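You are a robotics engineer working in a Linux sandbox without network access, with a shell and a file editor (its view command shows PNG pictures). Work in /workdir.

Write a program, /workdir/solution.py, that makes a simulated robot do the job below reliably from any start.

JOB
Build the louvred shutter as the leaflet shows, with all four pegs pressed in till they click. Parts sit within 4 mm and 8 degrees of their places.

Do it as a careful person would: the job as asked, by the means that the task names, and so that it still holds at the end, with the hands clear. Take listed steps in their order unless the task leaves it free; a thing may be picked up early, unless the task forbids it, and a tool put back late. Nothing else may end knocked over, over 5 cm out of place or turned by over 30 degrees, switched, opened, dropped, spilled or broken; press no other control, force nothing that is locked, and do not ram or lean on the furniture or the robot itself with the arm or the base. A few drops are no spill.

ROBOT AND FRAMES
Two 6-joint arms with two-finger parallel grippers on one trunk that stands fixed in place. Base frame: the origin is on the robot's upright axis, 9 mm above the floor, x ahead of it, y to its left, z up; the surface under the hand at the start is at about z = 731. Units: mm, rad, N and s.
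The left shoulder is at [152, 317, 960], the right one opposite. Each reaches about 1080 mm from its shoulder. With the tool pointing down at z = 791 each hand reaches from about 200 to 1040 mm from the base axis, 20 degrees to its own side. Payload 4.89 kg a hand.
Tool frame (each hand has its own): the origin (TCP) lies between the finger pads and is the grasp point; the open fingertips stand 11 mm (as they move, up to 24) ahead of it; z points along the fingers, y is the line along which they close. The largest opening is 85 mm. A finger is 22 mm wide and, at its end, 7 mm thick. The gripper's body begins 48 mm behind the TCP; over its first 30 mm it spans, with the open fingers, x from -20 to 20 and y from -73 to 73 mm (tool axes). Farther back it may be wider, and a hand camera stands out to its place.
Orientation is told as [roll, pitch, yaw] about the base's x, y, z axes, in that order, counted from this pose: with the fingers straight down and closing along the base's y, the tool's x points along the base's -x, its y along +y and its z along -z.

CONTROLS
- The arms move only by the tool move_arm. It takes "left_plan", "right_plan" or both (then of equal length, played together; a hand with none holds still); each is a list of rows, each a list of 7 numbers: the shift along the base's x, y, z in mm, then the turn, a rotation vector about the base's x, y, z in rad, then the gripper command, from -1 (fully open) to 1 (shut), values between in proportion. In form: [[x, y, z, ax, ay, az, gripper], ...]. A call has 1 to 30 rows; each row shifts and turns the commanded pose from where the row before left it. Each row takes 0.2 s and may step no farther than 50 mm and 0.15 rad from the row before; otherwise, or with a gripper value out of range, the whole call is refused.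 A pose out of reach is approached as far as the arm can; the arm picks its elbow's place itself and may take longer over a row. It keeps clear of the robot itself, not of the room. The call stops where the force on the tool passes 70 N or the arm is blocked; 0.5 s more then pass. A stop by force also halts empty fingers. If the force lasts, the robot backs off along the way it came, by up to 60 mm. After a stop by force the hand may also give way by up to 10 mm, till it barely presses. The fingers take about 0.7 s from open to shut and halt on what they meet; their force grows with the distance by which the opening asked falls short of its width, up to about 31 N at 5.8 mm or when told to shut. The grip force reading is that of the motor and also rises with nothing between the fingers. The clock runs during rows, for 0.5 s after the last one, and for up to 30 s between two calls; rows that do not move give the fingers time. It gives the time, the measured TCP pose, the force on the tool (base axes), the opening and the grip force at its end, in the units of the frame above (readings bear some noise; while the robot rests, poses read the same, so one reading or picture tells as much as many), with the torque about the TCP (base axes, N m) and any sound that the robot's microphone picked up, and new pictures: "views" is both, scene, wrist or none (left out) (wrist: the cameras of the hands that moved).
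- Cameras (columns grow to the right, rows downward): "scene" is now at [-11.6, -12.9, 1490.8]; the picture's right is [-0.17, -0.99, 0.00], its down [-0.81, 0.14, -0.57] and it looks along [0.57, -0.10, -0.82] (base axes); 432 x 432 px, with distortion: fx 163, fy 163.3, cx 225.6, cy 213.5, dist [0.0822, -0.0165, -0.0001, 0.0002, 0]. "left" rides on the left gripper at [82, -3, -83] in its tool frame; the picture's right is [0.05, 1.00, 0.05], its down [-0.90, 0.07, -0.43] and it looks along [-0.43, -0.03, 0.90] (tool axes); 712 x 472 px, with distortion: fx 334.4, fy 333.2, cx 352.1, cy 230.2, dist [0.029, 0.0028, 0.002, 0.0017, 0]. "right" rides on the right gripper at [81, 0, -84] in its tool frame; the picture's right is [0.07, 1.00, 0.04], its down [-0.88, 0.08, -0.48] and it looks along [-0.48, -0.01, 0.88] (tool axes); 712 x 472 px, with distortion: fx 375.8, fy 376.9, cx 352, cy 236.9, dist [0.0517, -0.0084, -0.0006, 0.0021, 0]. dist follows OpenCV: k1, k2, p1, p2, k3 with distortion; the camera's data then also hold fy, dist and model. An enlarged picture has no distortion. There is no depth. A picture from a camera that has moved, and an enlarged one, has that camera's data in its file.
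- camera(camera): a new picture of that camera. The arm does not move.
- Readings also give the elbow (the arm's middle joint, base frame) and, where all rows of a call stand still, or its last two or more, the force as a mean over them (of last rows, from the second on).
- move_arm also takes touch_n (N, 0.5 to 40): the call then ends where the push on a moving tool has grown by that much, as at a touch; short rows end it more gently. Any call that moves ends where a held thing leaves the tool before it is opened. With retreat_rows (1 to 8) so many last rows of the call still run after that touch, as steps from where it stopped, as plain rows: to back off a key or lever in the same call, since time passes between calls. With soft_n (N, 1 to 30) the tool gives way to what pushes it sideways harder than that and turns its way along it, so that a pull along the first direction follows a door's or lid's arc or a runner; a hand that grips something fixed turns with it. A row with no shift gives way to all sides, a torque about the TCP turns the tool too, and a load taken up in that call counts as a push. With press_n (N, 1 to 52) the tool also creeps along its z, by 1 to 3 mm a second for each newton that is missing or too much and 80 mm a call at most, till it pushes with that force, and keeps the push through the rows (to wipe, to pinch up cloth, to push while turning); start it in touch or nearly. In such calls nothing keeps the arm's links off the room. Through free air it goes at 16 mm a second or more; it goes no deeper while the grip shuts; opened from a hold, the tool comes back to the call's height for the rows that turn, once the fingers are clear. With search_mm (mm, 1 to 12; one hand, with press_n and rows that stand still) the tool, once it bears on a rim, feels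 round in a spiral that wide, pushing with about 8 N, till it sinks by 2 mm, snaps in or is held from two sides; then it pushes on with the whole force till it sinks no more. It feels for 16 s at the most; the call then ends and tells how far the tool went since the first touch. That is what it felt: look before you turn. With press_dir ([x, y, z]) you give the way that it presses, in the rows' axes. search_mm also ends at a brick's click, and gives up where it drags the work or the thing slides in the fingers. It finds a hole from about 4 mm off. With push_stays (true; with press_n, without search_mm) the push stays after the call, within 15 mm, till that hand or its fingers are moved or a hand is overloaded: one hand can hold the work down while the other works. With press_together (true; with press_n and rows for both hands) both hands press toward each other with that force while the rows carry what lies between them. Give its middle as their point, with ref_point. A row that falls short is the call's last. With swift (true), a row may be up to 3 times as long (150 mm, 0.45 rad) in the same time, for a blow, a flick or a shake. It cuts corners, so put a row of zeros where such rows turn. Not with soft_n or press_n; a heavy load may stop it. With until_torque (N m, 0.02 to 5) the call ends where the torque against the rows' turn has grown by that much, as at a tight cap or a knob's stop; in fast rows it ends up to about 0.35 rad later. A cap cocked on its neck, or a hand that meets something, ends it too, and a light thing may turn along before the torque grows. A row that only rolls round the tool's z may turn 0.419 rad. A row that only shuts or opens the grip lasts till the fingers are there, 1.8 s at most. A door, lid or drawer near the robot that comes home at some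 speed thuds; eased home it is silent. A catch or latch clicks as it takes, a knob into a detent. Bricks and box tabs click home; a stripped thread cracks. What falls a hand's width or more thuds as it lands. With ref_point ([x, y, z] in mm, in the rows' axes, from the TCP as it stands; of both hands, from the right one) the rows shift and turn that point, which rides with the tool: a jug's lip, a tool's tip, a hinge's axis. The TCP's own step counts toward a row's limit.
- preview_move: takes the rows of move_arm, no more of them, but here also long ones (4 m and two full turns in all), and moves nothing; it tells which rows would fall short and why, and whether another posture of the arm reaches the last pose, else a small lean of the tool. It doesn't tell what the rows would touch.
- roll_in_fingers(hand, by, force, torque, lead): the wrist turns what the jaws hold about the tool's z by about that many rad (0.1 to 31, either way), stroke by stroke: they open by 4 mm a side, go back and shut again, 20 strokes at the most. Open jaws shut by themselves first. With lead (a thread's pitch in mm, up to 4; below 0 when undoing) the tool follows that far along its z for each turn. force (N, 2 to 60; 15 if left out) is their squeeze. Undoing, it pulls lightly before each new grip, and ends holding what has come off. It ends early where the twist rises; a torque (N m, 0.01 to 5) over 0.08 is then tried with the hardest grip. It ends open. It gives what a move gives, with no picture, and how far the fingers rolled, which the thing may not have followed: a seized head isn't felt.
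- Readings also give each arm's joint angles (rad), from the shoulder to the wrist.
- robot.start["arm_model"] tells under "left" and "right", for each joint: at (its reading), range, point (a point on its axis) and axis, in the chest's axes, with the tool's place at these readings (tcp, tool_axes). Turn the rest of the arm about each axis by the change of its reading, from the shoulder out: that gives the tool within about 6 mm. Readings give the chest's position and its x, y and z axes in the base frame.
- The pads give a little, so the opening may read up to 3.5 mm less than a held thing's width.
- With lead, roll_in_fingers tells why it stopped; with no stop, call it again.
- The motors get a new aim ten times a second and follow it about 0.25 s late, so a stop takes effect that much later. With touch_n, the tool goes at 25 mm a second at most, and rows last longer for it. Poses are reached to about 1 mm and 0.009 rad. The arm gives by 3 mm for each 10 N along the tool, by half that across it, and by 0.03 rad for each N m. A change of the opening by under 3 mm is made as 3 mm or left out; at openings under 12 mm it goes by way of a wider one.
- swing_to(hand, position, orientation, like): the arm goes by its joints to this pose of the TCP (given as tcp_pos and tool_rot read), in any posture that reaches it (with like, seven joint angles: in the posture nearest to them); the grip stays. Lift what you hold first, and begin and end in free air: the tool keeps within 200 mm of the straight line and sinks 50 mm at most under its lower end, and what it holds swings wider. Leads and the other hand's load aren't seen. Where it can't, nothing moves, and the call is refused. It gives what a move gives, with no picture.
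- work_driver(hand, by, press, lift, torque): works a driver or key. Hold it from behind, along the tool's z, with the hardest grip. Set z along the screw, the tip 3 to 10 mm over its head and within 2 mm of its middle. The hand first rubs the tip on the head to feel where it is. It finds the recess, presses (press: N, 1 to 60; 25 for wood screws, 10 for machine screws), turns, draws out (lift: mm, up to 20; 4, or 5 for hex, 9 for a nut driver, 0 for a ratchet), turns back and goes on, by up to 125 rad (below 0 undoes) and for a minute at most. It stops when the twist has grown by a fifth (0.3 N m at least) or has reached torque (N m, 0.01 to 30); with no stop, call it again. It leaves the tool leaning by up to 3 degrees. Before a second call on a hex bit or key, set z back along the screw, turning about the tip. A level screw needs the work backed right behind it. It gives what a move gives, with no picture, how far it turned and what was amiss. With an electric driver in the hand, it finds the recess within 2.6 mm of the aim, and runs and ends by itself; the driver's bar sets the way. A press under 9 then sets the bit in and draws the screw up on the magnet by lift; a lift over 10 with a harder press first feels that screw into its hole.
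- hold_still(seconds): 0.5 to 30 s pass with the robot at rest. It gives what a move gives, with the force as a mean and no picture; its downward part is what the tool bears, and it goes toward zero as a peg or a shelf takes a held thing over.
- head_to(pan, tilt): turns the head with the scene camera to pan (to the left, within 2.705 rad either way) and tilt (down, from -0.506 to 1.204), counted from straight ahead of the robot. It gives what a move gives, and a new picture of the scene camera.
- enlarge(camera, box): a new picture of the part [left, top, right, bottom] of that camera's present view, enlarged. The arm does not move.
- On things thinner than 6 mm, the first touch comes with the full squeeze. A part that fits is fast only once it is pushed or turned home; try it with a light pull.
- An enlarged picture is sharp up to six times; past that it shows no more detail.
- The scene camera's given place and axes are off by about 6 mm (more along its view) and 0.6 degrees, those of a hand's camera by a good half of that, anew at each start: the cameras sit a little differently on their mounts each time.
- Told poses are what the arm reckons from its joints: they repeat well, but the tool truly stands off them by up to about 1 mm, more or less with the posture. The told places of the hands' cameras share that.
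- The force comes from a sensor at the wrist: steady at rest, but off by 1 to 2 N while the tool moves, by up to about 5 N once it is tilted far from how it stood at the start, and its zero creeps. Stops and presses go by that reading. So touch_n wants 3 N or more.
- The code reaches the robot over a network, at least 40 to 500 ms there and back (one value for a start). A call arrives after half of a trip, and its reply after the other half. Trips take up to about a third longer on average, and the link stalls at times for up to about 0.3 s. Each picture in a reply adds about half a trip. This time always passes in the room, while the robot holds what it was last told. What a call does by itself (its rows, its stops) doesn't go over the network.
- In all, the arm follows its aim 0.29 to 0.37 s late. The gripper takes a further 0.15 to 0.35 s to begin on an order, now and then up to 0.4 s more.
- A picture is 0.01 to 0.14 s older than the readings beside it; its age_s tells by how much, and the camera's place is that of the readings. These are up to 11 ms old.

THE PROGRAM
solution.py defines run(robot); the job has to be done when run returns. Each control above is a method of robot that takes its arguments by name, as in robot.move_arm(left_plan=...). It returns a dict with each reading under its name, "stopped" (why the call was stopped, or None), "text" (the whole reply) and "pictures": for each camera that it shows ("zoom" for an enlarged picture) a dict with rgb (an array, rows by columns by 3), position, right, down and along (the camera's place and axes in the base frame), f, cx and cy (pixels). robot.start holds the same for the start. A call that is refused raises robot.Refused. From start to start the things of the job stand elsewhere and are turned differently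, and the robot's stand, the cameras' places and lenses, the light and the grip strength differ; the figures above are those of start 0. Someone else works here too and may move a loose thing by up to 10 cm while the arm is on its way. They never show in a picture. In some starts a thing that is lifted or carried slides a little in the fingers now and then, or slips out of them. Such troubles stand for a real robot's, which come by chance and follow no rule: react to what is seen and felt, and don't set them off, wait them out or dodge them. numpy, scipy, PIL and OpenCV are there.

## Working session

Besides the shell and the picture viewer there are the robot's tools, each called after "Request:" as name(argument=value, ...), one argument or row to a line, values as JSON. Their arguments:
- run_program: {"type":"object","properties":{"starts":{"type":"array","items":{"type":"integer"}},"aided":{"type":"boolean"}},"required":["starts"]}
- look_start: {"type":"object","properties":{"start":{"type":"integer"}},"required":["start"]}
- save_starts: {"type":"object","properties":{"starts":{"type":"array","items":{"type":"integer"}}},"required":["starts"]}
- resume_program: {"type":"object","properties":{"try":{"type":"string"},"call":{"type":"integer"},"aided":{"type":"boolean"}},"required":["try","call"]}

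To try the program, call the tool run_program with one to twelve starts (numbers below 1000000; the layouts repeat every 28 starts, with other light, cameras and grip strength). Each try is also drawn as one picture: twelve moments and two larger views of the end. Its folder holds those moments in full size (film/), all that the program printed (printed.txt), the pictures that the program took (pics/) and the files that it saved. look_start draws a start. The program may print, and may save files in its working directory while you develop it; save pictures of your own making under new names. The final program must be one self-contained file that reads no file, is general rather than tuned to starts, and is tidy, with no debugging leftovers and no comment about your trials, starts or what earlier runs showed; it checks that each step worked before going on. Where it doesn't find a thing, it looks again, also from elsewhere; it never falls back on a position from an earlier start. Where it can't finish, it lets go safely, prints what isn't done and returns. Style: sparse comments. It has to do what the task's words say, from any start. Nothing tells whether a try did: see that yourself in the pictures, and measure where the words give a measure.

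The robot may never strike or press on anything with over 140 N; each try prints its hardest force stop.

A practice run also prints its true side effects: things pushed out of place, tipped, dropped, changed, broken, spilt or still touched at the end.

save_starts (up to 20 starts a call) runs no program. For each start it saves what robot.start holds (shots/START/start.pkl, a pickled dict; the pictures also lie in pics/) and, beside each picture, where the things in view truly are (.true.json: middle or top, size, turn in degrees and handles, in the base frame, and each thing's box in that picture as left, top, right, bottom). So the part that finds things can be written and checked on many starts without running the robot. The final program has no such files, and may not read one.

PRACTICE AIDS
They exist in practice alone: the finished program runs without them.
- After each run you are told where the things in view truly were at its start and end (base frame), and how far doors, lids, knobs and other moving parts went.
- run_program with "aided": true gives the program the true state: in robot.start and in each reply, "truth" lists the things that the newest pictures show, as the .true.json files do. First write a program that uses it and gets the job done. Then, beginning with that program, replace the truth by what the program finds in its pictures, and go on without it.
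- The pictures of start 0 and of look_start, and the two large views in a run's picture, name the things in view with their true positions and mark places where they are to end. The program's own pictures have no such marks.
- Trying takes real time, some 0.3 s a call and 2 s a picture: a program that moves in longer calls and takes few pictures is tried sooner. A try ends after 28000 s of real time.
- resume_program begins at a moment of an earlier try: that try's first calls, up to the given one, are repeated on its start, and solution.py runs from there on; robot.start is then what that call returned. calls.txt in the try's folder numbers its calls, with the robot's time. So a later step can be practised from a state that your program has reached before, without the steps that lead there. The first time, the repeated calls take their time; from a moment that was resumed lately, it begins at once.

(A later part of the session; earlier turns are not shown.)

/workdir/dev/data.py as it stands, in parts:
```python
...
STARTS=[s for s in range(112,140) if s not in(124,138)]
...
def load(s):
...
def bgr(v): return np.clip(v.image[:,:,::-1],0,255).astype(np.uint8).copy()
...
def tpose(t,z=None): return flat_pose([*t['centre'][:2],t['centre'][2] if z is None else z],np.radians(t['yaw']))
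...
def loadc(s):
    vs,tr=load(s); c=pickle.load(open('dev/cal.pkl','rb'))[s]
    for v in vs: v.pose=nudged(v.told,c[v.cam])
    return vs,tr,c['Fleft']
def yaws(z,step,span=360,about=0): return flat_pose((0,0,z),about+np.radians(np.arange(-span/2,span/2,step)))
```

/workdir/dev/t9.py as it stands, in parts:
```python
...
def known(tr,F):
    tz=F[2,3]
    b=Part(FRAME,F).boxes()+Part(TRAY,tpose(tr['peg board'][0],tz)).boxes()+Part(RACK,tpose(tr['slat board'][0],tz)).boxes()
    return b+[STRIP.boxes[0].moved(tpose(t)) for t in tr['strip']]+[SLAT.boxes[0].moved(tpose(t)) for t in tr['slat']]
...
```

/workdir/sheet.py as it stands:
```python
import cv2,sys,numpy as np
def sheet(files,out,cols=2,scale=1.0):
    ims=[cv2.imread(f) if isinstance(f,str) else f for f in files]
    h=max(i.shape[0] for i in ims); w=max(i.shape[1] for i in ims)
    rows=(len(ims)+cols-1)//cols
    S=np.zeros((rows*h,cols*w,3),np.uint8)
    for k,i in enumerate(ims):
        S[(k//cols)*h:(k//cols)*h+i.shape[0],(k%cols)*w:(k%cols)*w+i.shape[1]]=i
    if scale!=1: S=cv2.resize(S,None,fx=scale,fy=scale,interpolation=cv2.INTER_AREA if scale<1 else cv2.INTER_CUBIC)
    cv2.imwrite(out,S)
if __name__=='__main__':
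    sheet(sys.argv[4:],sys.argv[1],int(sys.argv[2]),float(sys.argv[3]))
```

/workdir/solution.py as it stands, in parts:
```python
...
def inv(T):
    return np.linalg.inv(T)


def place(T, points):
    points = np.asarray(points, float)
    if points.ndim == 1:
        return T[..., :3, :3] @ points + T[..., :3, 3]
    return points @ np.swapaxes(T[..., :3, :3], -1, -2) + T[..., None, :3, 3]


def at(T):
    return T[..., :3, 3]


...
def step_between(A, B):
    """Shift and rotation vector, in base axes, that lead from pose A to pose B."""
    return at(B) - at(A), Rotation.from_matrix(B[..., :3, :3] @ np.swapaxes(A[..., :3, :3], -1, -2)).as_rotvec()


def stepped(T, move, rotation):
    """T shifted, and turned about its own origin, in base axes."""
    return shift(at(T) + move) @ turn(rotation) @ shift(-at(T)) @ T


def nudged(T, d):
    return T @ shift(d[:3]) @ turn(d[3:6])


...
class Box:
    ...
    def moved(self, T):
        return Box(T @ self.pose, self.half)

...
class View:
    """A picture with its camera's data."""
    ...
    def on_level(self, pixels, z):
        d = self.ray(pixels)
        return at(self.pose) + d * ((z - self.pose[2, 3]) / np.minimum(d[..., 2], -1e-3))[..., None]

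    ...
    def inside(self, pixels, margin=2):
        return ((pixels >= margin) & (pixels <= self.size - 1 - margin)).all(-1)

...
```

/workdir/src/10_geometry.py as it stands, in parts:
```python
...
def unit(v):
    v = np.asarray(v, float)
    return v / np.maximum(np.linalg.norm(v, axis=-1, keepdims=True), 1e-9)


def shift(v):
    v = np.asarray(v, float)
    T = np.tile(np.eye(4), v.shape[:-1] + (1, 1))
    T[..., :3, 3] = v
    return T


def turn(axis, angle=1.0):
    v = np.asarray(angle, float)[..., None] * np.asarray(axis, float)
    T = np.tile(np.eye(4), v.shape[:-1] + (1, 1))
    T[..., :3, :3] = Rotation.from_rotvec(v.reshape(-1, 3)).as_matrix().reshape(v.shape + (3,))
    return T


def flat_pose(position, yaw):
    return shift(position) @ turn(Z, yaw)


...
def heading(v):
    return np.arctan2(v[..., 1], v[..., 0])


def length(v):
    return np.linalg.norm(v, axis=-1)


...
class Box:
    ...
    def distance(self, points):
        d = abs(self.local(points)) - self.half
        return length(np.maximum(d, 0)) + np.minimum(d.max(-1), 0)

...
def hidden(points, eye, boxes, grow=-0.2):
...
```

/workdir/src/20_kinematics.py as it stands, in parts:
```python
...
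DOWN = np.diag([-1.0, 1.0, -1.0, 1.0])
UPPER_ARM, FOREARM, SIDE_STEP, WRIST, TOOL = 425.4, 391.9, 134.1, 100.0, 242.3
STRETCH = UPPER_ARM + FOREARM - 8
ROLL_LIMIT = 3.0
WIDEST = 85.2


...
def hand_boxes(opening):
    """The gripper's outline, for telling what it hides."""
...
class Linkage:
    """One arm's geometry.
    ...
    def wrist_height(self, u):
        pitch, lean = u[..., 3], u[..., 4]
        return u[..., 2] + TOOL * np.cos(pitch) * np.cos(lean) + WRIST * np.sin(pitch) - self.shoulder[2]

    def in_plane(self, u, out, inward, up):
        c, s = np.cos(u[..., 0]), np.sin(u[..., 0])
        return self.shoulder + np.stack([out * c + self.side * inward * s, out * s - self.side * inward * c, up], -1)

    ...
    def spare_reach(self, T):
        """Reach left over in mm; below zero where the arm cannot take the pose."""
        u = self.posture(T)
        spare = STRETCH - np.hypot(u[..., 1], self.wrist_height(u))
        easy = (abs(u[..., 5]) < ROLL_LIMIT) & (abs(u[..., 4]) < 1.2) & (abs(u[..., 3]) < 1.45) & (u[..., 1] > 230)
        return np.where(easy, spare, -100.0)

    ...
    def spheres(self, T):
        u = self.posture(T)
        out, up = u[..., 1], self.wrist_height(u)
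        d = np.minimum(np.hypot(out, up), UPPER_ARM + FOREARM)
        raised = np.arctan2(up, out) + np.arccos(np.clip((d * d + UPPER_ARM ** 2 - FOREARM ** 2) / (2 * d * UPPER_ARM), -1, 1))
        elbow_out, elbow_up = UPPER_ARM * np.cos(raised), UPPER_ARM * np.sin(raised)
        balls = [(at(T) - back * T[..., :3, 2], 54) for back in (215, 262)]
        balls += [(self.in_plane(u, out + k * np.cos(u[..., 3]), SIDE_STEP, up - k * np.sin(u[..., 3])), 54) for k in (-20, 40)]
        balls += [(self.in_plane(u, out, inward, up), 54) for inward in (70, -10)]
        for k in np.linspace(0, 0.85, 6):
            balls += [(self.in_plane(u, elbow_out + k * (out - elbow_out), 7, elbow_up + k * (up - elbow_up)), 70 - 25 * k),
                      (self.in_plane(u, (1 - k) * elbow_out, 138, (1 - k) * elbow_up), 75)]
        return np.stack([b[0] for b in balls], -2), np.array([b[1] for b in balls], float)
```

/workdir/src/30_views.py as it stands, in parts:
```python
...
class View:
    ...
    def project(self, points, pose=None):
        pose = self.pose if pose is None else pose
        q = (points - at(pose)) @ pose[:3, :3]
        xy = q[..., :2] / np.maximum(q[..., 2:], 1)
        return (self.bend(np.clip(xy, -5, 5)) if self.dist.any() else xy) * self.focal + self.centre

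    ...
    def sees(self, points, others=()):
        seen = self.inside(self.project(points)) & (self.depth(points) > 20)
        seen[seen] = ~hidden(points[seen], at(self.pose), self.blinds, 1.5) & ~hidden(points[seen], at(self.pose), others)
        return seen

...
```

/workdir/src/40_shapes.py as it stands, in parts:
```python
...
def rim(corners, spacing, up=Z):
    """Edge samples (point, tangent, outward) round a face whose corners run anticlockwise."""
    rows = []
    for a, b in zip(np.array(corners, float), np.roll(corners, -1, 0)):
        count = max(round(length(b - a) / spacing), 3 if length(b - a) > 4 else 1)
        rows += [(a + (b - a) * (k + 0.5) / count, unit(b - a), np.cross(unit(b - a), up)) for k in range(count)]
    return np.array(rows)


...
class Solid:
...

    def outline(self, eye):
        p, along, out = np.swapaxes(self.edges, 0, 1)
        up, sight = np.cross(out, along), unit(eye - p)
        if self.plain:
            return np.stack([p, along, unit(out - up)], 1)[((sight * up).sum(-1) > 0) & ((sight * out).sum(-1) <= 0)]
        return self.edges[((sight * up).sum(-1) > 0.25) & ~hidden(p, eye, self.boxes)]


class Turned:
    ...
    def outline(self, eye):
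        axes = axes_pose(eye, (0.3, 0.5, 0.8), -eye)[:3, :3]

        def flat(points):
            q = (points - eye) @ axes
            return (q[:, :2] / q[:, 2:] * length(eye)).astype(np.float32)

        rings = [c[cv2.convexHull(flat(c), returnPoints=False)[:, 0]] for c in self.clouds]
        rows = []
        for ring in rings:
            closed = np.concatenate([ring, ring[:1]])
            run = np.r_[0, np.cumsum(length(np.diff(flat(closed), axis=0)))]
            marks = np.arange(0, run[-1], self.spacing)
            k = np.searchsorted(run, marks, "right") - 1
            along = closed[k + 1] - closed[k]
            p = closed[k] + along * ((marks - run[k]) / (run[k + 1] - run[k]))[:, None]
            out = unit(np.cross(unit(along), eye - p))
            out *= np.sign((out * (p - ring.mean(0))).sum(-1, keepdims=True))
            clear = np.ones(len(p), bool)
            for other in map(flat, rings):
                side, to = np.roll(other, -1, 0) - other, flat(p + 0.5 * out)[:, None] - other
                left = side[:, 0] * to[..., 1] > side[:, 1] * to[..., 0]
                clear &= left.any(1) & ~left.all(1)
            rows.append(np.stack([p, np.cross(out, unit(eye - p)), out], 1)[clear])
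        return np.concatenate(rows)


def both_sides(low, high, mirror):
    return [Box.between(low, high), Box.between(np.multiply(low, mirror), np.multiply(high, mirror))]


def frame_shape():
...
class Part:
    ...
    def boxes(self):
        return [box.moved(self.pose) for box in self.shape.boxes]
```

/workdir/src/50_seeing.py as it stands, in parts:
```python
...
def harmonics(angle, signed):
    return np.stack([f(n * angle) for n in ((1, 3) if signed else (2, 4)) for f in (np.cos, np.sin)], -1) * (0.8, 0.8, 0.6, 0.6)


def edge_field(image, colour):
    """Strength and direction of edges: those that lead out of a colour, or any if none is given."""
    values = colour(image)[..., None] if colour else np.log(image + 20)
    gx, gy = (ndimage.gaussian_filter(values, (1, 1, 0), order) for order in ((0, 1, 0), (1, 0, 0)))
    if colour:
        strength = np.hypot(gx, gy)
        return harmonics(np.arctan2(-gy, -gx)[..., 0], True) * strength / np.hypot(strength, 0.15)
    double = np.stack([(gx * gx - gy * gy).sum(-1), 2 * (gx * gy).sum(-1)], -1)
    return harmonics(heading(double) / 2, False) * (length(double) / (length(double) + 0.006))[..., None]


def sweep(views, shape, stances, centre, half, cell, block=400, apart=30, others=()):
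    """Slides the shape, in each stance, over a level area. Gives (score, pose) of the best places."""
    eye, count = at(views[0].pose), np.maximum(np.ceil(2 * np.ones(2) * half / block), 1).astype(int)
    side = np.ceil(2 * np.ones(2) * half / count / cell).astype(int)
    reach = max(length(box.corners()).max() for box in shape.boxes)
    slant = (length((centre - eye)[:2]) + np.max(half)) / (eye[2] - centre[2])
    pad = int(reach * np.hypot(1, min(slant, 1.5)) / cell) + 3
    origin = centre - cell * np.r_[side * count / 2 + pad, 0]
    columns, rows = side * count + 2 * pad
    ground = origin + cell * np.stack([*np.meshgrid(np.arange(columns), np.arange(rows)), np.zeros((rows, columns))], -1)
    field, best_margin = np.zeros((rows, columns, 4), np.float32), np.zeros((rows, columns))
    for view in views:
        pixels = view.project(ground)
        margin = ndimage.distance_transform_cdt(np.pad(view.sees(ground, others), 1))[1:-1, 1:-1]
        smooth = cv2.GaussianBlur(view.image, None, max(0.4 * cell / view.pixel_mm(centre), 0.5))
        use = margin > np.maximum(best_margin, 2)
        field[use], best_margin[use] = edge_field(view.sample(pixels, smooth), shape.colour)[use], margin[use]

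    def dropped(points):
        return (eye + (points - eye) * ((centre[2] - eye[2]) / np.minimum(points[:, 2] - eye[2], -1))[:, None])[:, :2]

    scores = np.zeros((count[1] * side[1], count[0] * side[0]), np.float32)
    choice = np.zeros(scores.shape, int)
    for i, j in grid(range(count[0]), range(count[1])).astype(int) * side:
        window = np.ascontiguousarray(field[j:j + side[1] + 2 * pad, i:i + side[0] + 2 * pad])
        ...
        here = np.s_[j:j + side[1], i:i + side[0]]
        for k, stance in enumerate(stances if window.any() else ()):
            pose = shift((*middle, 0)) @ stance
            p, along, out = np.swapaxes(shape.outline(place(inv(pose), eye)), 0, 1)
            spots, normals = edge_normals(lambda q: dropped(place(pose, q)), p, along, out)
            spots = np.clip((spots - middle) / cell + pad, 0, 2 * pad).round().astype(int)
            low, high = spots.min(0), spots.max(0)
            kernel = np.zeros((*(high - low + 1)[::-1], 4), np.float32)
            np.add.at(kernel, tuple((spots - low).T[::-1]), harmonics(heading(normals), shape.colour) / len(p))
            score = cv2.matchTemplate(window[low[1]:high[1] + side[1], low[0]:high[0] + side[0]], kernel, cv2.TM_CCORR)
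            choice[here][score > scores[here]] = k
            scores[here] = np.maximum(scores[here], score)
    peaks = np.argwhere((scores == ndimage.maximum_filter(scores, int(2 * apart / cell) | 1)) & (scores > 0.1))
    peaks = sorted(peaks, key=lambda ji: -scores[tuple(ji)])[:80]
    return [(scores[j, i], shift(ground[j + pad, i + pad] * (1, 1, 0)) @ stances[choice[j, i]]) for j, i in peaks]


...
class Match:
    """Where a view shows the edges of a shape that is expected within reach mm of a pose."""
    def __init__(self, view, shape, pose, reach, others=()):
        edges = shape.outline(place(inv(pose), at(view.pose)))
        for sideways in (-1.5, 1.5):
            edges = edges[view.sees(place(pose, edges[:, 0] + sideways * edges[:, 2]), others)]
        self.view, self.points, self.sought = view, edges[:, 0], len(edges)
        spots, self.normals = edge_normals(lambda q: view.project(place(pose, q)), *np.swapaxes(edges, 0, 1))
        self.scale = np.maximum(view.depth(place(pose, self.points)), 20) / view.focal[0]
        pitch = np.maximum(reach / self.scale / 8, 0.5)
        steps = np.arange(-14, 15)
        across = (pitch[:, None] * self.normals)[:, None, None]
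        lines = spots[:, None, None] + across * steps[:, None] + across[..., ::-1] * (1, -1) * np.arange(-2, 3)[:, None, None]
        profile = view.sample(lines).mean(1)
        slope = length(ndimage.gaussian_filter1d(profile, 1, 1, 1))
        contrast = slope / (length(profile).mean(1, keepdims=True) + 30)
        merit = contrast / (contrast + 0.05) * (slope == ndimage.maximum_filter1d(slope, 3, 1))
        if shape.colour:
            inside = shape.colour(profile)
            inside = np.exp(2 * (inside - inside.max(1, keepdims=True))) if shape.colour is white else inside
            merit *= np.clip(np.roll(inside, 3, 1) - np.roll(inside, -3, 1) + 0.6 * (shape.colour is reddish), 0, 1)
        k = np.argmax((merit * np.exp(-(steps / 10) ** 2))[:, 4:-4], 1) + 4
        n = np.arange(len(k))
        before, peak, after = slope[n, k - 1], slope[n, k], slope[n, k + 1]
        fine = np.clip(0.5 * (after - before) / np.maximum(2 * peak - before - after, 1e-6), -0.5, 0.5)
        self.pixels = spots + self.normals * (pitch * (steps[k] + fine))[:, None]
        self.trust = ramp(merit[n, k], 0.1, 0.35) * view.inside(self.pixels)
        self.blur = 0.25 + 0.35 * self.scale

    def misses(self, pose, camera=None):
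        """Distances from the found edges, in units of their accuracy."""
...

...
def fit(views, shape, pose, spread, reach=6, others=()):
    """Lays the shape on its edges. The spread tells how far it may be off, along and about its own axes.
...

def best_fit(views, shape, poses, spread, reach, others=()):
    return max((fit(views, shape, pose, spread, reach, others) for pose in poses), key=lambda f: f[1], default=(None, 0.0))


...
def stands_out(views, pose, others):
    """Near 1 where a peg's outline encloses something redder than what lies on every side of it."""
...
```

```bash
cd /workdir && python - <<'E'
s=open('src/50_seeing.py').read()
s=s.replace('''    double = np.stack([(gx * gx - gy * gy).sum(-1), 2 * (gx * gy).sum(-1)], -1)
    return harmonics(heading(double) / 2, False) * (length(double) / (length(double) + 0.006))[..., None]
''','''    gx, gy = (g - ndimage.gaussian_filter(g, (1.5, 1.5, 0)) for g in (gx, gy))
    double = ndimage.gaussian_filter(np.stack([(gx * gx - gy * gy).sum(-1), 2 * (gx * gy).sum(-1)], -1), (0.7, 0.7, 0))
    return harmonics(heading(double) / 2, False) * (length(double) / (length(double) + 0.0015))[..., None]
''')
s=s.replace('''        contrast = slope / (length(profile).mean(1, keepdims=True) + 30)
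        merit = contrast / (contrast + 0.05) *''','''        contrast = np.maximum(slope - ndimage.uniform_filter1d(slope, 15, 1), 0) / (length(profile).mean(1, keepdims=True) + 30)
        merit = contrast / (contrast + 0.03) *''')
s=s.replace("def sweep(views, shape, stances, centre, half, cell, block=400, apart=30, others=()):","def sweep(views, shape, stances, centre, half, cell, block=400, apart=30, others=(), by_colour=True):")
s=s.replace("    side = np.ceil(2 *","    colour = shape.colour if by_colour else None\n    side = np.ceil(2 *").replace("smooth), shape.colour)","smooth), colour)").replace("heading(normals), shape.colour)","heading(normals), colour)")
s+='''def peg_close_up(view, centre, half, others):
    """The most peg-like thing near a point: its pose, but for its distance, and its merit."""
    lying = flat_pose(centre[2] * Z, np.radians(np.arange(0, 360, 7.5))) @ turn(Y, np.pi / 2)
    best = None, 0.0
    for by_colour, (shape, stances) in itertools.product((False, True), ((PEG, lying), (KNOB, [shift((centre[2] - 12) * Z)]))):
        for _, pose in sweep([view], shape, stances, centre, half, 0.6, 100, 2, others, by_colour)[:3]:
            pose, support = fit([view], PEG, pose, (8, 8, 8, 0.25, 0.25, FIXED), 2, others)
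            merit = support * (0.7 + 0.3 * stands_out([view], pose, others))
            best = max(best, (pose, merit), key=lambda b: b[1])
    return best


'''
open('src/50_seeing.py','w').write(s)
E
cat > dev/t11.py <<'E'
from data import *
from t9 import known
import time
from multiprocessing import Pool
G=pickle.load(open('dev/pegs.pkl','rb'))
def one(s):
    vs,tr,F=loadc(s); tz=F[2,3]; ob=known(tr,F); txt=str(s); t0=time.time(); rng=np.random.default_rng(s)
    for t,Pt in zip(tr['peg'],G[s]):
        c=np.array(t['centre'])
        zs=[v for v in vs if v.label in('peg','peg2') and length(v.project(c)-v.size/2)<60]
        for v in zs:
            g=c+rng.uniform(-1,1,3)*(10,10,4)+(10*Z if t['tilt']<45 else 0)
            P,m=peg_close_up(v,g,25,ob); 
            if P is None: txt+=' none'; continue
            e=length(np.cross(unit(c-at(v.pose)),at(P)-at(Pt))); a=np.degrees(np.arccos(np.clip(P[:3,2]@Pt[:3,2],-1,1)))
            txt+=f' {m*100:.0f}'+(f'({e:.0f},{a:.0f})' if e>1.5 or a>12 else '')
        if zs:
            neg=[peg_close_up(zs[0],c+turn(Z,a)[:3,0]*48,18,ob+[Box(shift(q['centre']),(18,18,18)) for q in tr['peg']])[1] for a in(0,1.6,3.1,4.7)]
            txt+=f' [{max(neg)*100:.0f}] |'
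    return txt+f' {time.time()-t0:.0f}s'
if __name__=='__main__':
    for r in Pool(2).map(one,STARTS): print(r)
E
cd dev && export OMP_NUM_THREADS=1 OPENBLAS_NUM_THREADS=1 && python t11.py
```

```text
112 71 71 [34] | 69 65 [17] | 6s
113 91 65 [29] | 69 73 [26] | 6s
114 92 82 [34] | 94 68 [27] | 6s
115 87 61 [24] | 79 63 [36] | 6s
116 86 73 [20] | 94 84 [28] | 88 58 [19] | 9s
117 95 92 [37] | 93 91 [44] | 6s
118 72 51 [37] | 69 62 [25] | 63(2,1) 80 [19] | 9s
119 64 62 [26] | 67 57 [24] | 5s
120 85 93 [17] | 82 83 [29] | 84 78 [46] | 8s
121 83 67 [37] | 87 52 [23] | 6s
122 82 62 [34] | 84 70 [25] | 6s
123 89 76 [48] | 92 83 [44] | 6s
125 94(2,11) 83(3,11) [26] | 69 61(4,7) [31] | 95 82 [36] | 9s
126 74 67 [21] | 86 70 [35] | 5s
127 85 72 [26] | 95 85 [31] | 6s
128 81 68 [22] | 83 69 [31] | 5s
129 95 93 [33] | 82 65 [35] | 6s
130 79 82 [23] | 76 68 [29] | 5s
131 95 81 [20] | 86 67 [36] | 91 80 [21] | 9s
132 83 72 [9] | 81 87 [42] | 5s
133 90 75(3,87) [24] | 74 78(2,6) [61] | 92 92 [42] | 8s
134 96 77 [29] | 90 86(1,87) [33] | 6s
135 93 85 [22] | 67 81 [16] | 6s
136 97 72 [36] | 89 77 [38] | 95 83 [45] | 8s
137 81 76 [16] | 83 78 [22] | 5s
139 92 87 [17] | 88 75 [35] | 5s
```

```bash
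cd /workdir && python - <<'E'
s=open('src/20_kinematics.py').read()
s=s.replace('''        easy = (abs(u[..., 5]) < ROLL_LIMIT) & (abs(u[..., 4]) < 1.2) & (abs(u[..., 3]) < 1.45) & (u[..., 1] > 230)
''','''        easy = (abs(u[..., 3:]) < (1.45, 1.2, ROLL_LIMIT)).all(-1) & (self.raised(u) < STEEPEST)
''')
s=s.replace('''    def in_plane(self''','''    def raised(self, u):
        """The upper arm's angle above the horizontal."""
        out, up = u[..., 1], self.wrist_height(u)
        d = np.clip(np.hypot(out, up), 50, UPPER_ARM + FOREARM - 0.1)
        return np.arctan2(up, out) + np.arccos((d * d + UPPER_ARM ** 2 - FOREARM ** 2) / (2 * d * UPPER_ARM))

    def in_plane(self''')
a=s.index("        d = np.minimum(np.hypot(out, up), UPPER_ARM + FOREARM)"); b=s.index("        balls = [(at(T) - back")
s=s[:a]+"        elbow_out, elbow_up = UPPER_ARM * np.cos(self.raised(u)), UPPER_ARM * np.sin(self.raised(u))\n"+s[b:]
s=s.replace("ROLL_LIMIT = 3.0\n","ROLL_LIMIT = 3.0\nSTEEPEST = 1.38  # keeps the elbows ahead of the trunk\n")
open('src/20_kinematics.py','w').write(s)
E
cat > src/60_robot.py <<'E'
# ------------------------------------------------------------------- robot

class Camera:
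    def __init__(self, robot, name, hands, hand=None):
        self.robot, self.name, self.hands, self.hand = robot, name, hands, hand
        self.lens = View(robot.start["pictures"][name])
        self.bracket = inv(hand.pose) @ self.lens.told if hand else None
        self.mount = np.zeros(6)

    def told(self):
        return self.hand.pose @ self.bracket if self.hand else self.lens.told

    def view(self, reply, key):
        view = View(reply["pictures"][key])
        view.pose = nudged(view.told, self.mount)
        view.blinds = [box for hand in self.hands for box in hand.blinds()]
        return view

    def look(self):
        return self.view(self.robot.camera(camera=self.name), self.name)

    def enlarge(self, middle, share):
        half = self.lens.size / 2 * np.clip(share, 1 / 6, 1)
        middle = np.clip(middle, half, self.lens.size - half)
        box = np.r_[middle - half, middle + half].tolist()
        return self.view(self.robot.enlarge(camera=self.name, box=box), "zoom")

    def zoom(self, points, margin):
        """A picture that shows the points with a margin in mm."""
        pose = nudged(self.told(), self.mount)
        around = np.reshape(points, (-1, 1, 3)) + margin * np.r_[pose[:3, :2].T, -pose[:3, :2].T]
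        pixels = np.clip(self.lens.project(around.reshape(-1, 3), pose), 0, self.lens.size)
        share = (np.ptp(pixels, axis=0) / self.lens.size).max()
        return self.look() if share > 0.9 else self.enlarge((pixels.min(0) + pixels.max(0)) / 2, share)

    def frames(self, points, opening):
        """Whether points, given in the tool's axes, show in this hand camera."""
        pose = nudged(self.bracket, self.mount)
        return self.lens.inside(self.lens.project(points, pose), 25) & ~hidden(points, at(pose), hand_boxes(opening), 1)


class Hand:
    def __init__(self, robot, name, side, hands):
        self.robot, self.name = robot, name
        self.linkage = Linkage(side, (60, 420 * side, 960))
        self.read(robot.start)
        self.camera = Camera(robot, name, hands, self)
        self.asked = WIDEST
        self.load = self.hold = None

    def read(self, reply):
        self.pose = shift(reply[self.name + "_tcp_pos"])
        self.pose[:3, :3] = Rotation.from_euler("xyz", reply[self.name + "_tool_rot"]).as_matrix() @ DOWN[:3, :3]
        self.opening = reply[self.name + "_opening"]
        self.force = np.array(reply[self.name + "_contact_force"], float)

    def blinds(self):
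        return ([box.moved(self.pose) for box in hand_boxes(self.opening)]
                + [Box(shift(centre), np.full(3, 0.8 * radius)) for centre, radius in zip(*self.linkage.spheres(self.pose))])

    def play(self, poses, rest=0, **options):
        """Moves through the poses, one row each, and gives the last reply."""
        poses = np.concatenate([self.pose[None], poses])
        poses = np.concatenate([poses, np.repeat(poses[-1:], rest, 0)])
        rows = np.c_[(*step_between(poses[:-1], poses[1:]), np.full(len(poses) - 1, 1 - 2 * self.asked / WIDEST))]
        for first in range(0, len(rows), 30):
            reply = self.robot.move_arm(**{self.name + "_plan": rows[first:first + 30].tolist()}, **options)
            self.read(reply)
            if reply["stopped"]:
                break
        return reply

    def line(self, target, pace=30, rest=0, **options):
        move, rotation = step_between(self.pose, target)
        count = int(max(length(move) / pace, length(rotation) / 0.1)) + 1
        share = np.arange(1, count + 1)[:, None] / count
        return self.play(stepped(self.pose, share * move, share * rotation), rest, **options)

    def jaws(self, opening):
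        self.asked = opening
        self.play(self.pose[None], 1)


E
cat > dev/e1.py <<'E'
def run(robot):
    hands=[]; h=Hand(robot,'right',-1,hands); hands.append(h)
    f=open('log.txt','w'); P=lambda *a:print(*a,file=f,flush=True)
    np.set_printoptions(precision=1,suppress=True,linewidth=200)
    fr=[t for t in robot.start['truth'] if 'frame' in t['name']][0]; F=flat_pose(np.subtract(fr['centre'],23*Z),np.radians(fr['yaw']))
    T=F@shift((0,-140,50))@turn(Z,np.pi/2)@DOWN
    h.asked=0; h.line(shift(80*Z)@T,45,2); T0=h.pose; tot=np.zeros(6)
    def row(*d):
        nonlocal tot
        tot=tot+d; rep=robot.move_arm(right_plan=[[*d,1],[0,0,0,0,0,0,1]]); h.read(rep); m,r=step_between(T0,h.pose); P(tot[:3],tot[3:]*1000,'->',m,r*1000)
    for k in range(8): row(.3,0,0,0,0,0)
    for k in range(6): row(-.4,0,0,0,0,0)
    for k in range(4): row(0,.7,0,0,0,0)
    for k in range(4): row(0,-1,0,0,0,0)
    for k in range(6): row(0,0,0,0,0,.003)
    for k in range(3): row(0,0,0,0,0,-.006)
    h.line(T)
    for n in(4,15):
        rep=h.line(F@shift((0,-110,50))@turn(Z,np.pi/2)@DOWN,3,touch_n=n); P(rep['stopped'],place(inv(F),at(h.pose)),h.force); h.line(T)
    P(rep['text'])
E
cat > build.sh <<'E'
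#!/bin/bash
cd /workdir; cat src/*.py "$@" > solution.py; python -m py_compile solution.py
E
chmod +x build.sh; ./build.sh dev/e1.py
```

```text
(no output)
```

Request:
run_program(
  starts=[0],
  aided=true,
)

```text
start 0: the program ran to its end; ended at 49 s after 37 calls; force stops 0; side effects: none; picture: runs/011_start0/film.png
truly, at the start (base frame, mm): white shutter frame middle [745.0, -117.0, 754.0], turned -104.0 degrees; teal slat middle [861.0, 320.0, 761.0], turned 83.0 degrees; teal slat middle [856.0, 284.0, 761.0], turned 83.0 degrees; teal slat middle [852.0, 249.0, 761.0], turned 83.0 degrees; teal slat middle [847.0, 213.0, 761.0], turned 83.0 degrees; teal slat middle [843.0, 177.0, 761.0], turned 83.0 degrees; teal slat middle [838.0, 141.0, 761.0], turned 83.0 degrees; teal slat middle [833.0, 106.0, 761.0], turned 83.0 degrees; teal slat middle [829.0, 70.0, 761.0], turned 83.0 degrees; white cover strip middle [719.0, -363.0, 755.0], turned 162.0 degrees; white cover strip middle [726.0, -441.0, 755.0], turned 168.0 degrees; wooden peg middle [664.0, -493.0, 762.0], turned -67.0 degrees; wooden peg middle [720.0, -513.0, 762.0], turned 133.0 degrees; wooden peg middle [537.0, -420.0, 739.0], turned 125.0 degrees; peg board middle [710.0, -451.0, 749.0], turned -109.0 degrees
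truly, at the end (base frame, mm): white shutter frame middle [765.0, -122.0, 754.0], turned -104.0 degrees; teal slat middle [861.0, 320.0, 761.0], turned 83.0 degrees; teal slat middle [856.0, 284.0, 761.0], turned 83.0 degrees; teal slat middle [852.0, 249.0, 761.0], turned 83.0 degrees; teal slat middle [847.0, 213.0, 761.0], turned 83.0 degrees; teal slat middle [843.0, 177.0, 761.0], turned 83.0 degrees; teal slat middle [838.0, 141.0, 761.0], turned 83.0 degrees; teal slat middle [833.0, 106.0, 761.0], turned 83.0 degrees; teal slat middle [829.0, 70.0, 761.0], turned 83.0 degrees; white cover strip middle [719.0, -363.0, 755.0], turned 162.0 degrees; white cover strip middle [726.0, -441.0, 755.0], turned 168.0 degrees; slat board middle [845.0, 195.0, 743.0], turned -97.0 degrees; peg board middle [710.0, -451.0, 749.0], turned -109.0 degrees
```

```bash
cd /workdir && cat runs/011_start0/log.txt
```

```text
[0.3 0.  0. ] [0. 0. 0.] -> [ 1.5 -0.4  0.3] [ 1.  -0.2  0. ]
[0.6 0.  0. ] [0. 0. 0.] -> [ 1.4 -0.4  0.3] [ 1.  -0.2  0. ]
[0.9 0.  0. ] [0. 0. 0.] -> [ 1.4 -0.4  0.3] [ 1.  -0.2  0. ]
[1.2 0.  0. ] [0. 0. 0.] -> [ 2.2 -0.6  0.1] [ 1.  -0.2  0. ]
[1.5 0.  0. ] [0. 0. 0.] -> [ 2.1 -0.5  0.1] [ 1.  -0.2  0. ]
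[1.8 0.  0. ] [0. 0. 0.] -> [ 2.1 -0.5  0.1] [ 1.  -0.2  0. ]
[2.1 0.  0. ] [0. 0. 0.] -> [ 2.1 -0.5  0.1] [ 1.  -0.2  0. ]
[2.4 0.  0. ] [0. 0. 0.] -> [ 3.2 -0.6  0.2] [ 1.  -0.2  0. ]
[2. 0. 0.] [0. 0. 0.] -> [ 3.1 -0.6  0.2] [ 1.  -0.2  0. ]
[1.6 0.  0. ] [0. 0. 0.] -> [ 2.2 -0.5  0.3] [ 1.  -0.2  0. ]
[1.2 0.  0. ] [0. 0. 0.] -> [ 2.2 -0.5  0.3] [ 1.  -0.2  0. ]
[0.8 0.  0. ] [0. 0. 0.] -> [ 1.3 -0.2  0.3] [ 1.  -0.2  0. ]
[0.4 0.  0. ] [0. 0. 0.] -> [ 1.3 -0.3  0.3] [ 1.  -0.2  0. ]
[0. 0. 0.] [0. 0. 0.] -> [ 0.5 -0.3  0.2] [ 1.  -0.2  0. ]
[0.  0.7 0. ] [0. 0. 0.] -> [0.6 0.7 0.3] [ 1.  -0.2  0. ]
[0.  1.4 0. ] [0. 0. 0.] -> [0.6 0.7 0.3] [ 1.  -0.2  0. ]
[0.  2.1 0. ] [0. 0. 0.] -> [0.7 1.7 0.4] [ 1.  -0.2  0. ]
[0.  2.8 0. ] [0. 0. 0.] -> [1.1 2.7 0.3] [ 1.  -0.2  0. ]
[0.  1.8 0. ] [0. 0. 0.] -> [1.  1.8 0.4] [ 1.  -0.2  0. ]
[0.  0.8 0. ] [0. 0. 0.] -> [0.8 0.7 0.2] [ 1.  -0.2  0. ]
[ 0.  -0.2  0. ] [0. 0. 0.] -> [ 0.7 -0.4  0.4] [ 1.  -0.2  0. ]
[ 0.  -1.2  0. ] [0. 0. 0.] -> [ 0.5 -1.3  0.5] [ 1.  -0.2  0. ]
[ 0.  -1.2  0. ] [0. 0. 3.] -> [ 0.5 -1.2  0.4] [ 1.  -0.2  0. ]
[ 0.  -1.2  0. ] [0. 0. 6.] -> [ 0.5 -1.2  0.5] [ 1.  -0.2  8. ]
[ 0.  -1.2  0. ] [0. 0. 9.] -> [ 0.5 -1.2  0.5] [ 1.  -0.2  8. ]
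[ 0.  -1.2  0. ] [ 0.  0. 12.] -> [ 0.6 -1.2  0.5] [ 1.  -0.2  8. ]
[ 0.  -1.2  0. ] [ 0.  0. 15.] -> [ 0.6 -1.2  0.5] [ 1.9 -0.5 17. ]
[ 0.  -1.2  0. ] [ 0.  0. 18.] -> [ 0.6 -1.2  0.5] [ 1.9 -0.5 17. ]
[ 0.  -1.2  0. ] [ 0.  0. 12.] -> [ 0.6 -1.2  0.5] [ 1.9 -0.5 17. ]
[ 0.  -1.2  0. ] [0. 0. 6.] -> [ 0.6 -1.2  0.5] [ 1.9 -0.5  9. ]
[ 0.  -1.2  0. ] [ 0.  0. -0.] -> [ 0.6 -1.2  0.5] [ 1.9 -0.5  0. ]
stopped in row 5 (right hand): the force on the tool changed by as much as was asked; the commanded pose now lies on the row's line, as far along as the tool got [  -0.2 -130.8   49.6] [-0.1  0.4  0. ]
None [  -0.4 -110.5   50.1] [-4.   1.3  0.7]
clock: 47.5
left_tcp_pos: [418.2, 561.6, 1107.2]
left_tool_rot: [0.002, -0.002, 0.0]
left_contact_force: [0.4, 0.2, -0.4]
left_moment: [-0.03, 0.04, -0.01]
left_opening: 85.1
left_finger_force: 0.1
left_joint angles: [-0.731, -0.312, 0.0, 1.923, 1.613, 1.571, -0.731]
left_elbow: [-33.1, 326.9, 1364.0]
right_tcp_pos: [637.9, -89.9, 781.1]
right_tool_rot: [-0.007, 0.002, -0.245]
right_contact_force: [-4.0, 1.3, 0.7]
right_moment: [-0.03, -0.11, -0.02]
right_opening: 0.0
right_finger_force: 21.0
right_joint angles: [0.318, 0.677, 0.0, 1.642, 2.316, 1.576, 0.564]
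right_elbow: [311.0, -329.8, 1291.2]
right joints allow a turn about the tool's z of: [2.443, -3.491]
chest position: [-0.3, 0.1, 960.1]
chest axes: [[1.0, 0.0, 0.0001], [0.0, 1.0, 0.0], [-0.0001, 0.0, 1.0]]
head pan, tilt: [-0.171, 0.96]
```

```bash
cd /workdir
cat > dev/t12.py <<'E'
from data import *
from t9 import known
import time
from multiprocessing import Pool
def one(s):
    vs,tr,F=loadc(s); tz=F[2,3]; ob=Part(FRAME,F).boxes(); t0=time.time()
    V=[v for v in vs if v.label=='slat']; B=tpose(tr['slat board'][0],tz)
    c=sweep(V,SLAT,yaws(tz+30,3,180),at(B)+30*Z,200,3,80,15,ob)[:14]
    fs=[fit(V,SLAT,p,(4,6,2,.01,.04,.04),5,ob) for _,p in c]
    R=sorted([(f[1],sc[0],min((place(inv(f[0]),np.array(t['centre'])) for t in tr['slat']),key=length)) for f,sc in zip(fs,c)],key=lambda r:-r[0])
    sl=[SLAT.boxes[0].moved(tpose(t)) for t in tr['slat']]
    P,sup=fit(V,RACK,B,(3,3,1,FIXED,FIXED,.02),4,ob+sl)
    m=Match(V[0],RACK,P,4,ob+sl); q=place(inv(P),np.array([V[0].on_level(px,tz+p[2]) for px,p in zip(m.pixels,m.points)]))
    ys=[np.median(abs(q[(abs(abs(m.points[:,1])-y)<.1)&(m.trust>.5),1])) for y in(62,74,105)]
    return f"{s} sup {R[0][0]:.2f} {R[7][0]:.2f} next {R[8][0]:.2f} sc {min(r[1] for r in R[:8]):.2f} err {np.abs([r[2] for r in R[:8]]).max(0)} rack {sup:.2f} {np.array(ys)} {time.time()-t0:.1f}s"
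if __name__=='__main__':
    for r in Pool(2).map(one,STARTS[::2]+[119,139]): print(r)
E
cd dev && export OMP_NUM_THREADS=1 OPENBLAS_NUM_THREADS=1 && python t12.py
```

```text
112 sup 0.54 0.37 next 0.34 sc 0.26 err [21.98 13.17  2.87] rack 0.83 [ 62.63  73.52 104.39] 2.7s
114 sup 0.49 0.34 next 0.32 sc 0.31 err [21.87 18.33  1.93] rack 0.80 [ 62.23  73.46 104.3 ] 2.6s
116 sup 0.42 0.38 next 0.35 sc 0.27 err [22.35  8.68  0.75] rack 0.85 [ 62.44  73.66 104.44] 2.7s
118 sup 0.47 0.34 next 0.34 sc 0.22 err [23.38 24.39  1.5 ] rack 0.80 [ 62.43  73.64 104.41] 2.6s
120 sup 0.56 0.39 next 0.38 sc 0.26 err [ 23.55 122.09   2.94] rack 0.80 [ 62.51  73.72 104.42] 2.5s
122 sup 0.89 0.38 next 0.34 sc 0.26 err [24.52  5.64  2.92] rack 0.84 [ 62.15  73.58 104.34] 2.5s
125 sup 0.58 0.37 next 0.36 sc 0.25 err [23.29 54.72  3.15] rack 0.81 [ 62.4   73.56 104.24] 2.5s
127 sup 0.75 0.39 next 0.38 sc 0.29 err [13.62 61.78  3.02] rack 0.78 [ 62.    73.58 104.35] 2.5s
129 sup 0.48 0.38 next 0.34 sc 0.30 err [21.82  7.74  1.12] rack 0.76 [ 62.14  73.43 104.23] 2.5s
131 sup 0.57 0.40 next 0.39 sc 0.32 err [18.67  7.58  2.49] rack 0.82 [ 62.88  73.56 104.36] 2.5s
133 sup 0.56 0.38 next 0.38 sc 0.34 err [21.7   7.    2.46] rack 0.80 [ 62.53  73.56 104.34] 2.6s
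135 sup 0.58 0.38 next 0.38 sc 0.31 err [22.77  4.07  2.39] rack 0.82 [ 62.54  73.57 104.43] 2.5s
137 sup 0.90 0.36 next 0.35 sc 0.27 err [23.76 50.75  1.61] rack 0.83 [ 62.22  73.62 104.28] 2.5s
119 sup 0.59 0.38 next 0.37 sc 0.25 err [22.7  11.33  3.2 ] rack 0.81 [ 62.59  73.6  104.39] 2.4s
139 sup 0.57 0.39 next 0.39 sc 0.22 err [18.46  5.57  2.76] rack 0.80 [ 62.45  73.56 104.43] 2.4s
```

```bash
cd /workdir && sed -i 's/unit(out - up)/unit(out + up)/' src/40_shapes.py && cd dev && export OMP_NUM_THREADS=1 OPENBLAS_NUM_THREADS=1 && python t12.py | cut -d'r' -f1-3
```

```text
112 sup 0.88 0.62 next 0.59 sc 0.46 err [ 1.49 42.11  3.23] 
114 sup 0.89 0.56 next 0.52 sc 0.52 err [ 1.8  34.76  2.86] 
116 sup 0.91 0.55 next 0.55 sc 0.52 err [ 1.15 40.11  2.21] 
118 sup 0.93 0.51 next 0.34 sc 0.66 err [1.41 2.45 3.4 ] 
120 sup 0.90 0.50 next 0.50 sc 0.40 err [ 1.52 51.75  3.18] 
122 sup 0.94 0.71 next 0.37 sc 0.68 err [1.7  1.1  3.07] 
125 sup 0.90 0.64 next 0.52 sc 0.57 err [ 1.55 23.61  3.47] 
127 sup 0.83 0.47 next 0.37 sc 0.60 err [0.76 0.86 3.19] 
129 sup 0.87 0.52 next 0.31 sc 0.74 err [1.45 1.6  2.23] 
131 sup 0.92 0.53 next 0.32 sc 0.64 err [2.13 0.87 3.07] 
133 sup 0.93 0.54 next 0.30 sc 0.70 err [1.07 2.09 2.66] 
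135 sup 0.91 0.56 next 0.23 sc 0.65 err [1.74 0.9  3.06] 
137 sup 0.89 0.69 next 0.55 sc 0.70 err [1.42 1.13 3.12] 
119 sup 0.91 0.66 next 0.38 sc 0.51 err [ 0.7  25.21  3.39] 
139 sup 0.87 0.70 next 0.32 sc 0.56 err [1.56 0.92 2.73] 
```

```bash
cd /workdir && cat >> dev/data.py <<'E'
def drawm(im,v,shape,P,others=(),reach=1.2,k=1,o=(0,0)):
    m=Match(v,shape,P,reach,others); ok=m.trust*np.exp(-(m.misses(P)/2)**2)
    for p,g in zip(v.project(place(P,m.points)),ok): cv2.circle(im,tuple((((p-o+.5)*k-.5)*16).round().astype(int).tolist()),14,(0,255,0) if g>.5 else (0,0,255),-1,cv2.LINE_AA,4)
    return im
E
cat > dev/t13.py <<'E'
from data import *
out=[]
for s in(120,127):
    vs,tr,F=loadc(s); tz=F[2,3]; ob=Part(FRAME,F).boxes()
    V=[v for v in vs if v.label=='slat']; B=tpose(tr['slat board'][0],tz)
    o=np.maximum(V[0].project(at(B)).astype(int)-175,0); im=cv2.resize(bgr(V[0])[o[1]:o[1]+350,o[0]:o[0]+350],None,fx=2,fy=2)
    for t in tr['slat']:
        P,sup=fit(V,SLAT,tpose(t),(4,6,2,.01,.04,.04),5,ob); drawm(im,V[0],SLAT,P,ob,1.2,2,o)
    out.append(im)
sheet(out,'v/a.png',2)
E
cd dev && python t13.py
```

```text
(no output)
```

View /workdir/v/a.png

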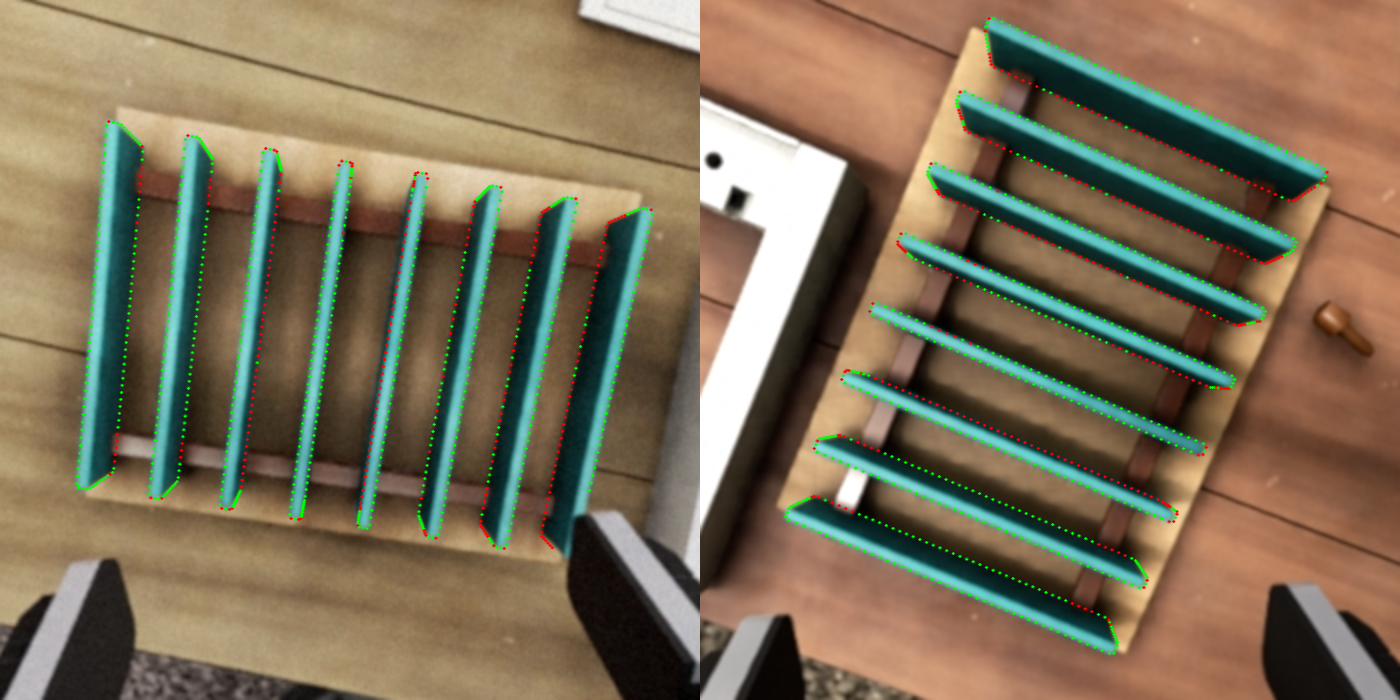

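```bash
cd /workdir && python - <<'E'
s=open('src/40_shapes.py').read()
s=s.replace('''    def outline(self, eye):
        p, along, out = np.swapaxes(self.edges, 0, 1)
        up, sight = np.cross(out, along), unit(eye - p)
        if self.plain:
            return np.stack([p, along, unit(out + up)], 1)[((sight * up).sum(-1) > 0) & ((sight * out).sum(-1) <= 0)]
        return self.edges[((sight * up).sum(-1) > 0.25) & ~hidden(p, eye, self.boxes)]
''','''    def facing(self, eye):
        """How squarely the eye sees each edge's own face and the face beyond it."""
        p, along, out = np.swapaxes(self.edges, 0, 1)
        return (unit(eye - p) * [np.cross(out, along), out]).sum(-1)

    def outline(self, eye):
        own, beyond = self.facing(eye)
        if not self.plain:
            return self.edges[(own > 0.25) & ~hidden(self.edges[:, 0], eye, self.boxes)]
        p, along, out = np.swapaxes(self.edges[(own > 0) & (beyond <= 0)], 0, 1)
        return np.stack([p, along, unit(out + np.cross(out, along))], 1)

    def creases(self, eye):
        own, beyond = self.facing(eye)
        return self.edges[(own > beyond) & (beyond > 0) & self.plain]
''')
s=s.replace('''        return np.concatenate(rows)


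def both_sides''','''        return np.concatenate(rows)

    def creases(self, eye):
        return np.zeros((0, 3, 3))


def both_sides''').replace("3 if length(b - a) > 4 else 1","4 if length(b - a) > 4 else 1")
open('src/40_shapes.py','w').write(s)
s=open('src/50_seeing.py').read()
s=s.replace('''        edges = shape.outline(place(inv(pose), at(view.pose)))
        for sideways in (-1.5, 1.5):
            edges = edges[view.sees(place(pose, edges[:, 0] + sideways * edges[:, 2]), others)]
''','''        eye = place(inv(pose), at(view.pose))
        creases = shape.creases(eye)
        edges = np.concatenate([creases, shape.outline(eye)])
        seen = np.all([view.sees(place(pose, edges[:, 0] + k * edges[:, 2]), others) for k in (-1.5, 1.5)], 0)
        edges, inner = edges[seen], np.flatnonzero(seen) < len(creases)
''')
s=s.replace("(length(profile).mean(1, keepdims=True) + 30)","(length(profile) + 20)")
s=s.replace('''            merit *= np.clip(np.roll(inside, 3, 1) - np.roll(inside, -3, 1) + 0.6 * (shape.colour is reddish), 0, 1)
''','''            within, without = np.roll(inside, 3, 1), np.roll(inside, -3, 1)
            step = np.where(inner[:, None], np.minimum(within, without), within - without)
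            merit *= np.clip(step + 0.6 * (shape.colour is reddish), 0, 1)
''')
s=s.replace('''def best_fit(''','''def distinct(shape, found):
    """Of (merit, pose) pairs, those that do not lie in a better one."""
    kept = []
    for merit, pose in sorted(found, key=lambda f: -f[0]):
        if all(box.distance(at(pose)) > 6 for _, other in kept for box in Part(shape, other).boxes()):
            kept.append((merit, pose))
    return kept


def best_fit(''')
open('src/50_seeing.py','w').write(s)
E
sed -i 's/c=sweep(V,SLAT,yaws(tz+30,3,180),at(B)+30\*Z,200,3,80,15,ob)\[:14\]/c=distinct(SLAT,sweep(V,SLAT,yaws(tz+30,3,180),at(B)+30*Z,200,3,80,15,ob))[:14]/' dev/t12.py; cd dev && export OMP_NUM_THREADS=1 OPENBLAS_NUM_THREADS=1 && python t12.py | cut -d'r' -f1-3
```

```text
112 sup 0.88 0.63 next 0.39 sc 0.55 err [1.63 0.6  3.19] 
114 sup 0.85 0.57 next 0.37 sc 0.68 err [1.96 0.69 2.8 ] 
116 sup 0.88 0.64 next 0.29 sc 0.73 err [1.32 0.7  2.2 ] 
118 sup 0.92 0.62 next 0.33 sc 0.65 err [1.48 2.27 3.44] 
120 sup 0.90 0.60 next 0.48 sc 0.51 err [2.24 0.77 3.15] 
122 sup 0.91 0.67 next 0.37 sc 0.68 err [1.9  1.11 3.02] 
125 sup 0.91 0.63 next 0.18 sc 0.68 err [1.63 1.28 3.53] 
127 sup 0.83 0.55 next 0.35 sc 0.59 err [0.98 0.83 3.02] 
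129 sup 0.86 0.58 next 0.26 sc 0.73 err [1.53 1.51 2.18] 
131 sup 0.90 0.62 next 0.37 sc 0.63 err [2.29 0.9  3.01] 
133 sup 0.89 0.61 next 0.29 sc 0.69 err [1.2  2.1  2.71] 
135 sup 0.92 0.65 next 0.27 sc 0.65 err [1.74 0.89 3.15] 
137 sup 0.89 0.72 next 0.37 sc 0.69 err [1.55 1.11 3.07] 
119 sup 0.89 0.49 next 0.17 sc 0.50 err [ 0.98 21.58  3.39] 
139 sup 0.83 0.67 next 0.32 sc 0.55 err [1.78 0.95 2.55] 
```

```bash
cd /workdir && cat > dev/t13.py <<'E'
from data import *
for gam in(1,2.2):
  for lab in('slat','slat2','strip','strip2'):
    E=[];S=[];M=[]
    for s in STARTS[::3]:
        vs,tr,F=loadc(s); tz=F[2,3]; ob=Part(FRAME,F).boxes(); k=lab.strip('2'); sh=SLAT if k=='slat' else STRIP
        V=[v for v in vs if v.label==lab]
        if not V: continue
        src=open('src/50_seeing.py').read().replace('gaussian_filter1d(profile, 1','gaussian_filter1d(profile*(profile/profile.max((1,2),keepdims=True).clip(1))**%f, 1'%(gam-1)); exec(src)
        for t in tr[k]:
            P,sup=fit(V,sh,tpose(t),(4,6,4,.01,.04,.04),5,ob+[sh.boxes[0].moved(tpose(q)) for q in tr[k] if q is not t]); E.append(place(inv(tpose(t)),at(P))); S.append(sup)
            m=Match(V[0],sh,P,1.2,ob); M.append(np.median((m.misses(P)*m.blur/m.scale)[m.trust>.5]))
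    print(gam,lab,np.median(E,0),np.std(E,0),np.percentile(S,[0,10,50]),np.median(M))
E
cd dev && python t13.py; python - <<'E'
from data import *
print([(t['centre'],t['yaw'],t['tilt']) for t in load(119)[1]['slat']])
E
```

```text
1 slat [ 0.32 -0.08 -3.31] [1.11 0.61 0.67] [0.58 0.64 0.86] 0.22739087790251067
1 slat2 [-0.   -0.95 -2.59] [1.23 1.01 0.87] [0.   0.53 0.75] nan
1 strip [ 0.24 -0.25  0.52] [0.47 1.31 1.88] [0.93 0.95 0.98] -0.12347313202918267
1 strip2 [ 0.41 -0.    0.44] [0.59 1.18 1.68] [0.97 0.97 0.98] -0.008048221119670542
2.2 slat [ 0.24 -0.22 -3.18] [0.8  0.59 0.72] [0.32 0.46 0.58] 0.567064817063503
2.2 slat2 [ 0.06 -1.24 -2.87] [1.2  1.28 1.3 ] [0.   0.41 0.5 ] nan
2.2 strip [ 0.19 -0.38 -0.3 ] [0.46 1.35 1.8 ] [0.94 0.94 0.96] 0.09340410493313134
2.2 strip2 [ 0.03 -0.17 -0.52] [0.64 1.23 1.68] [0.93 0.93 0.94] 0.10813877917825403
[([742.0, 445.0, 773.0], 100.0, 0), ([748.0, 409.0, 773.0], 100.0, 0), ([755.0, 374.0, 773.0], 100.0, 0), ([761.0, 338.0, 773.0], 100.0, 0), ([768.0, 303.0, 773.0], 100.0, 0), ([764.0, 265.0, 773.0], 100.0, 0), ([781.0, 232.0, 773.0], 100.0, 0), ([787.0, 197.0, 773.0], 100.0, 0)]
numpy/_core/fromnumeric.py:3860: RuntimeWarning: Mean of empty slice.
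  return _methods._mean(a, axis=axis, dtype=dtype,
numpy/_core/_methods.py:144: RuntimeWarning: invalid value encountered in scalar divide
  ret = ret.dtype.type(ret / rcount)
```

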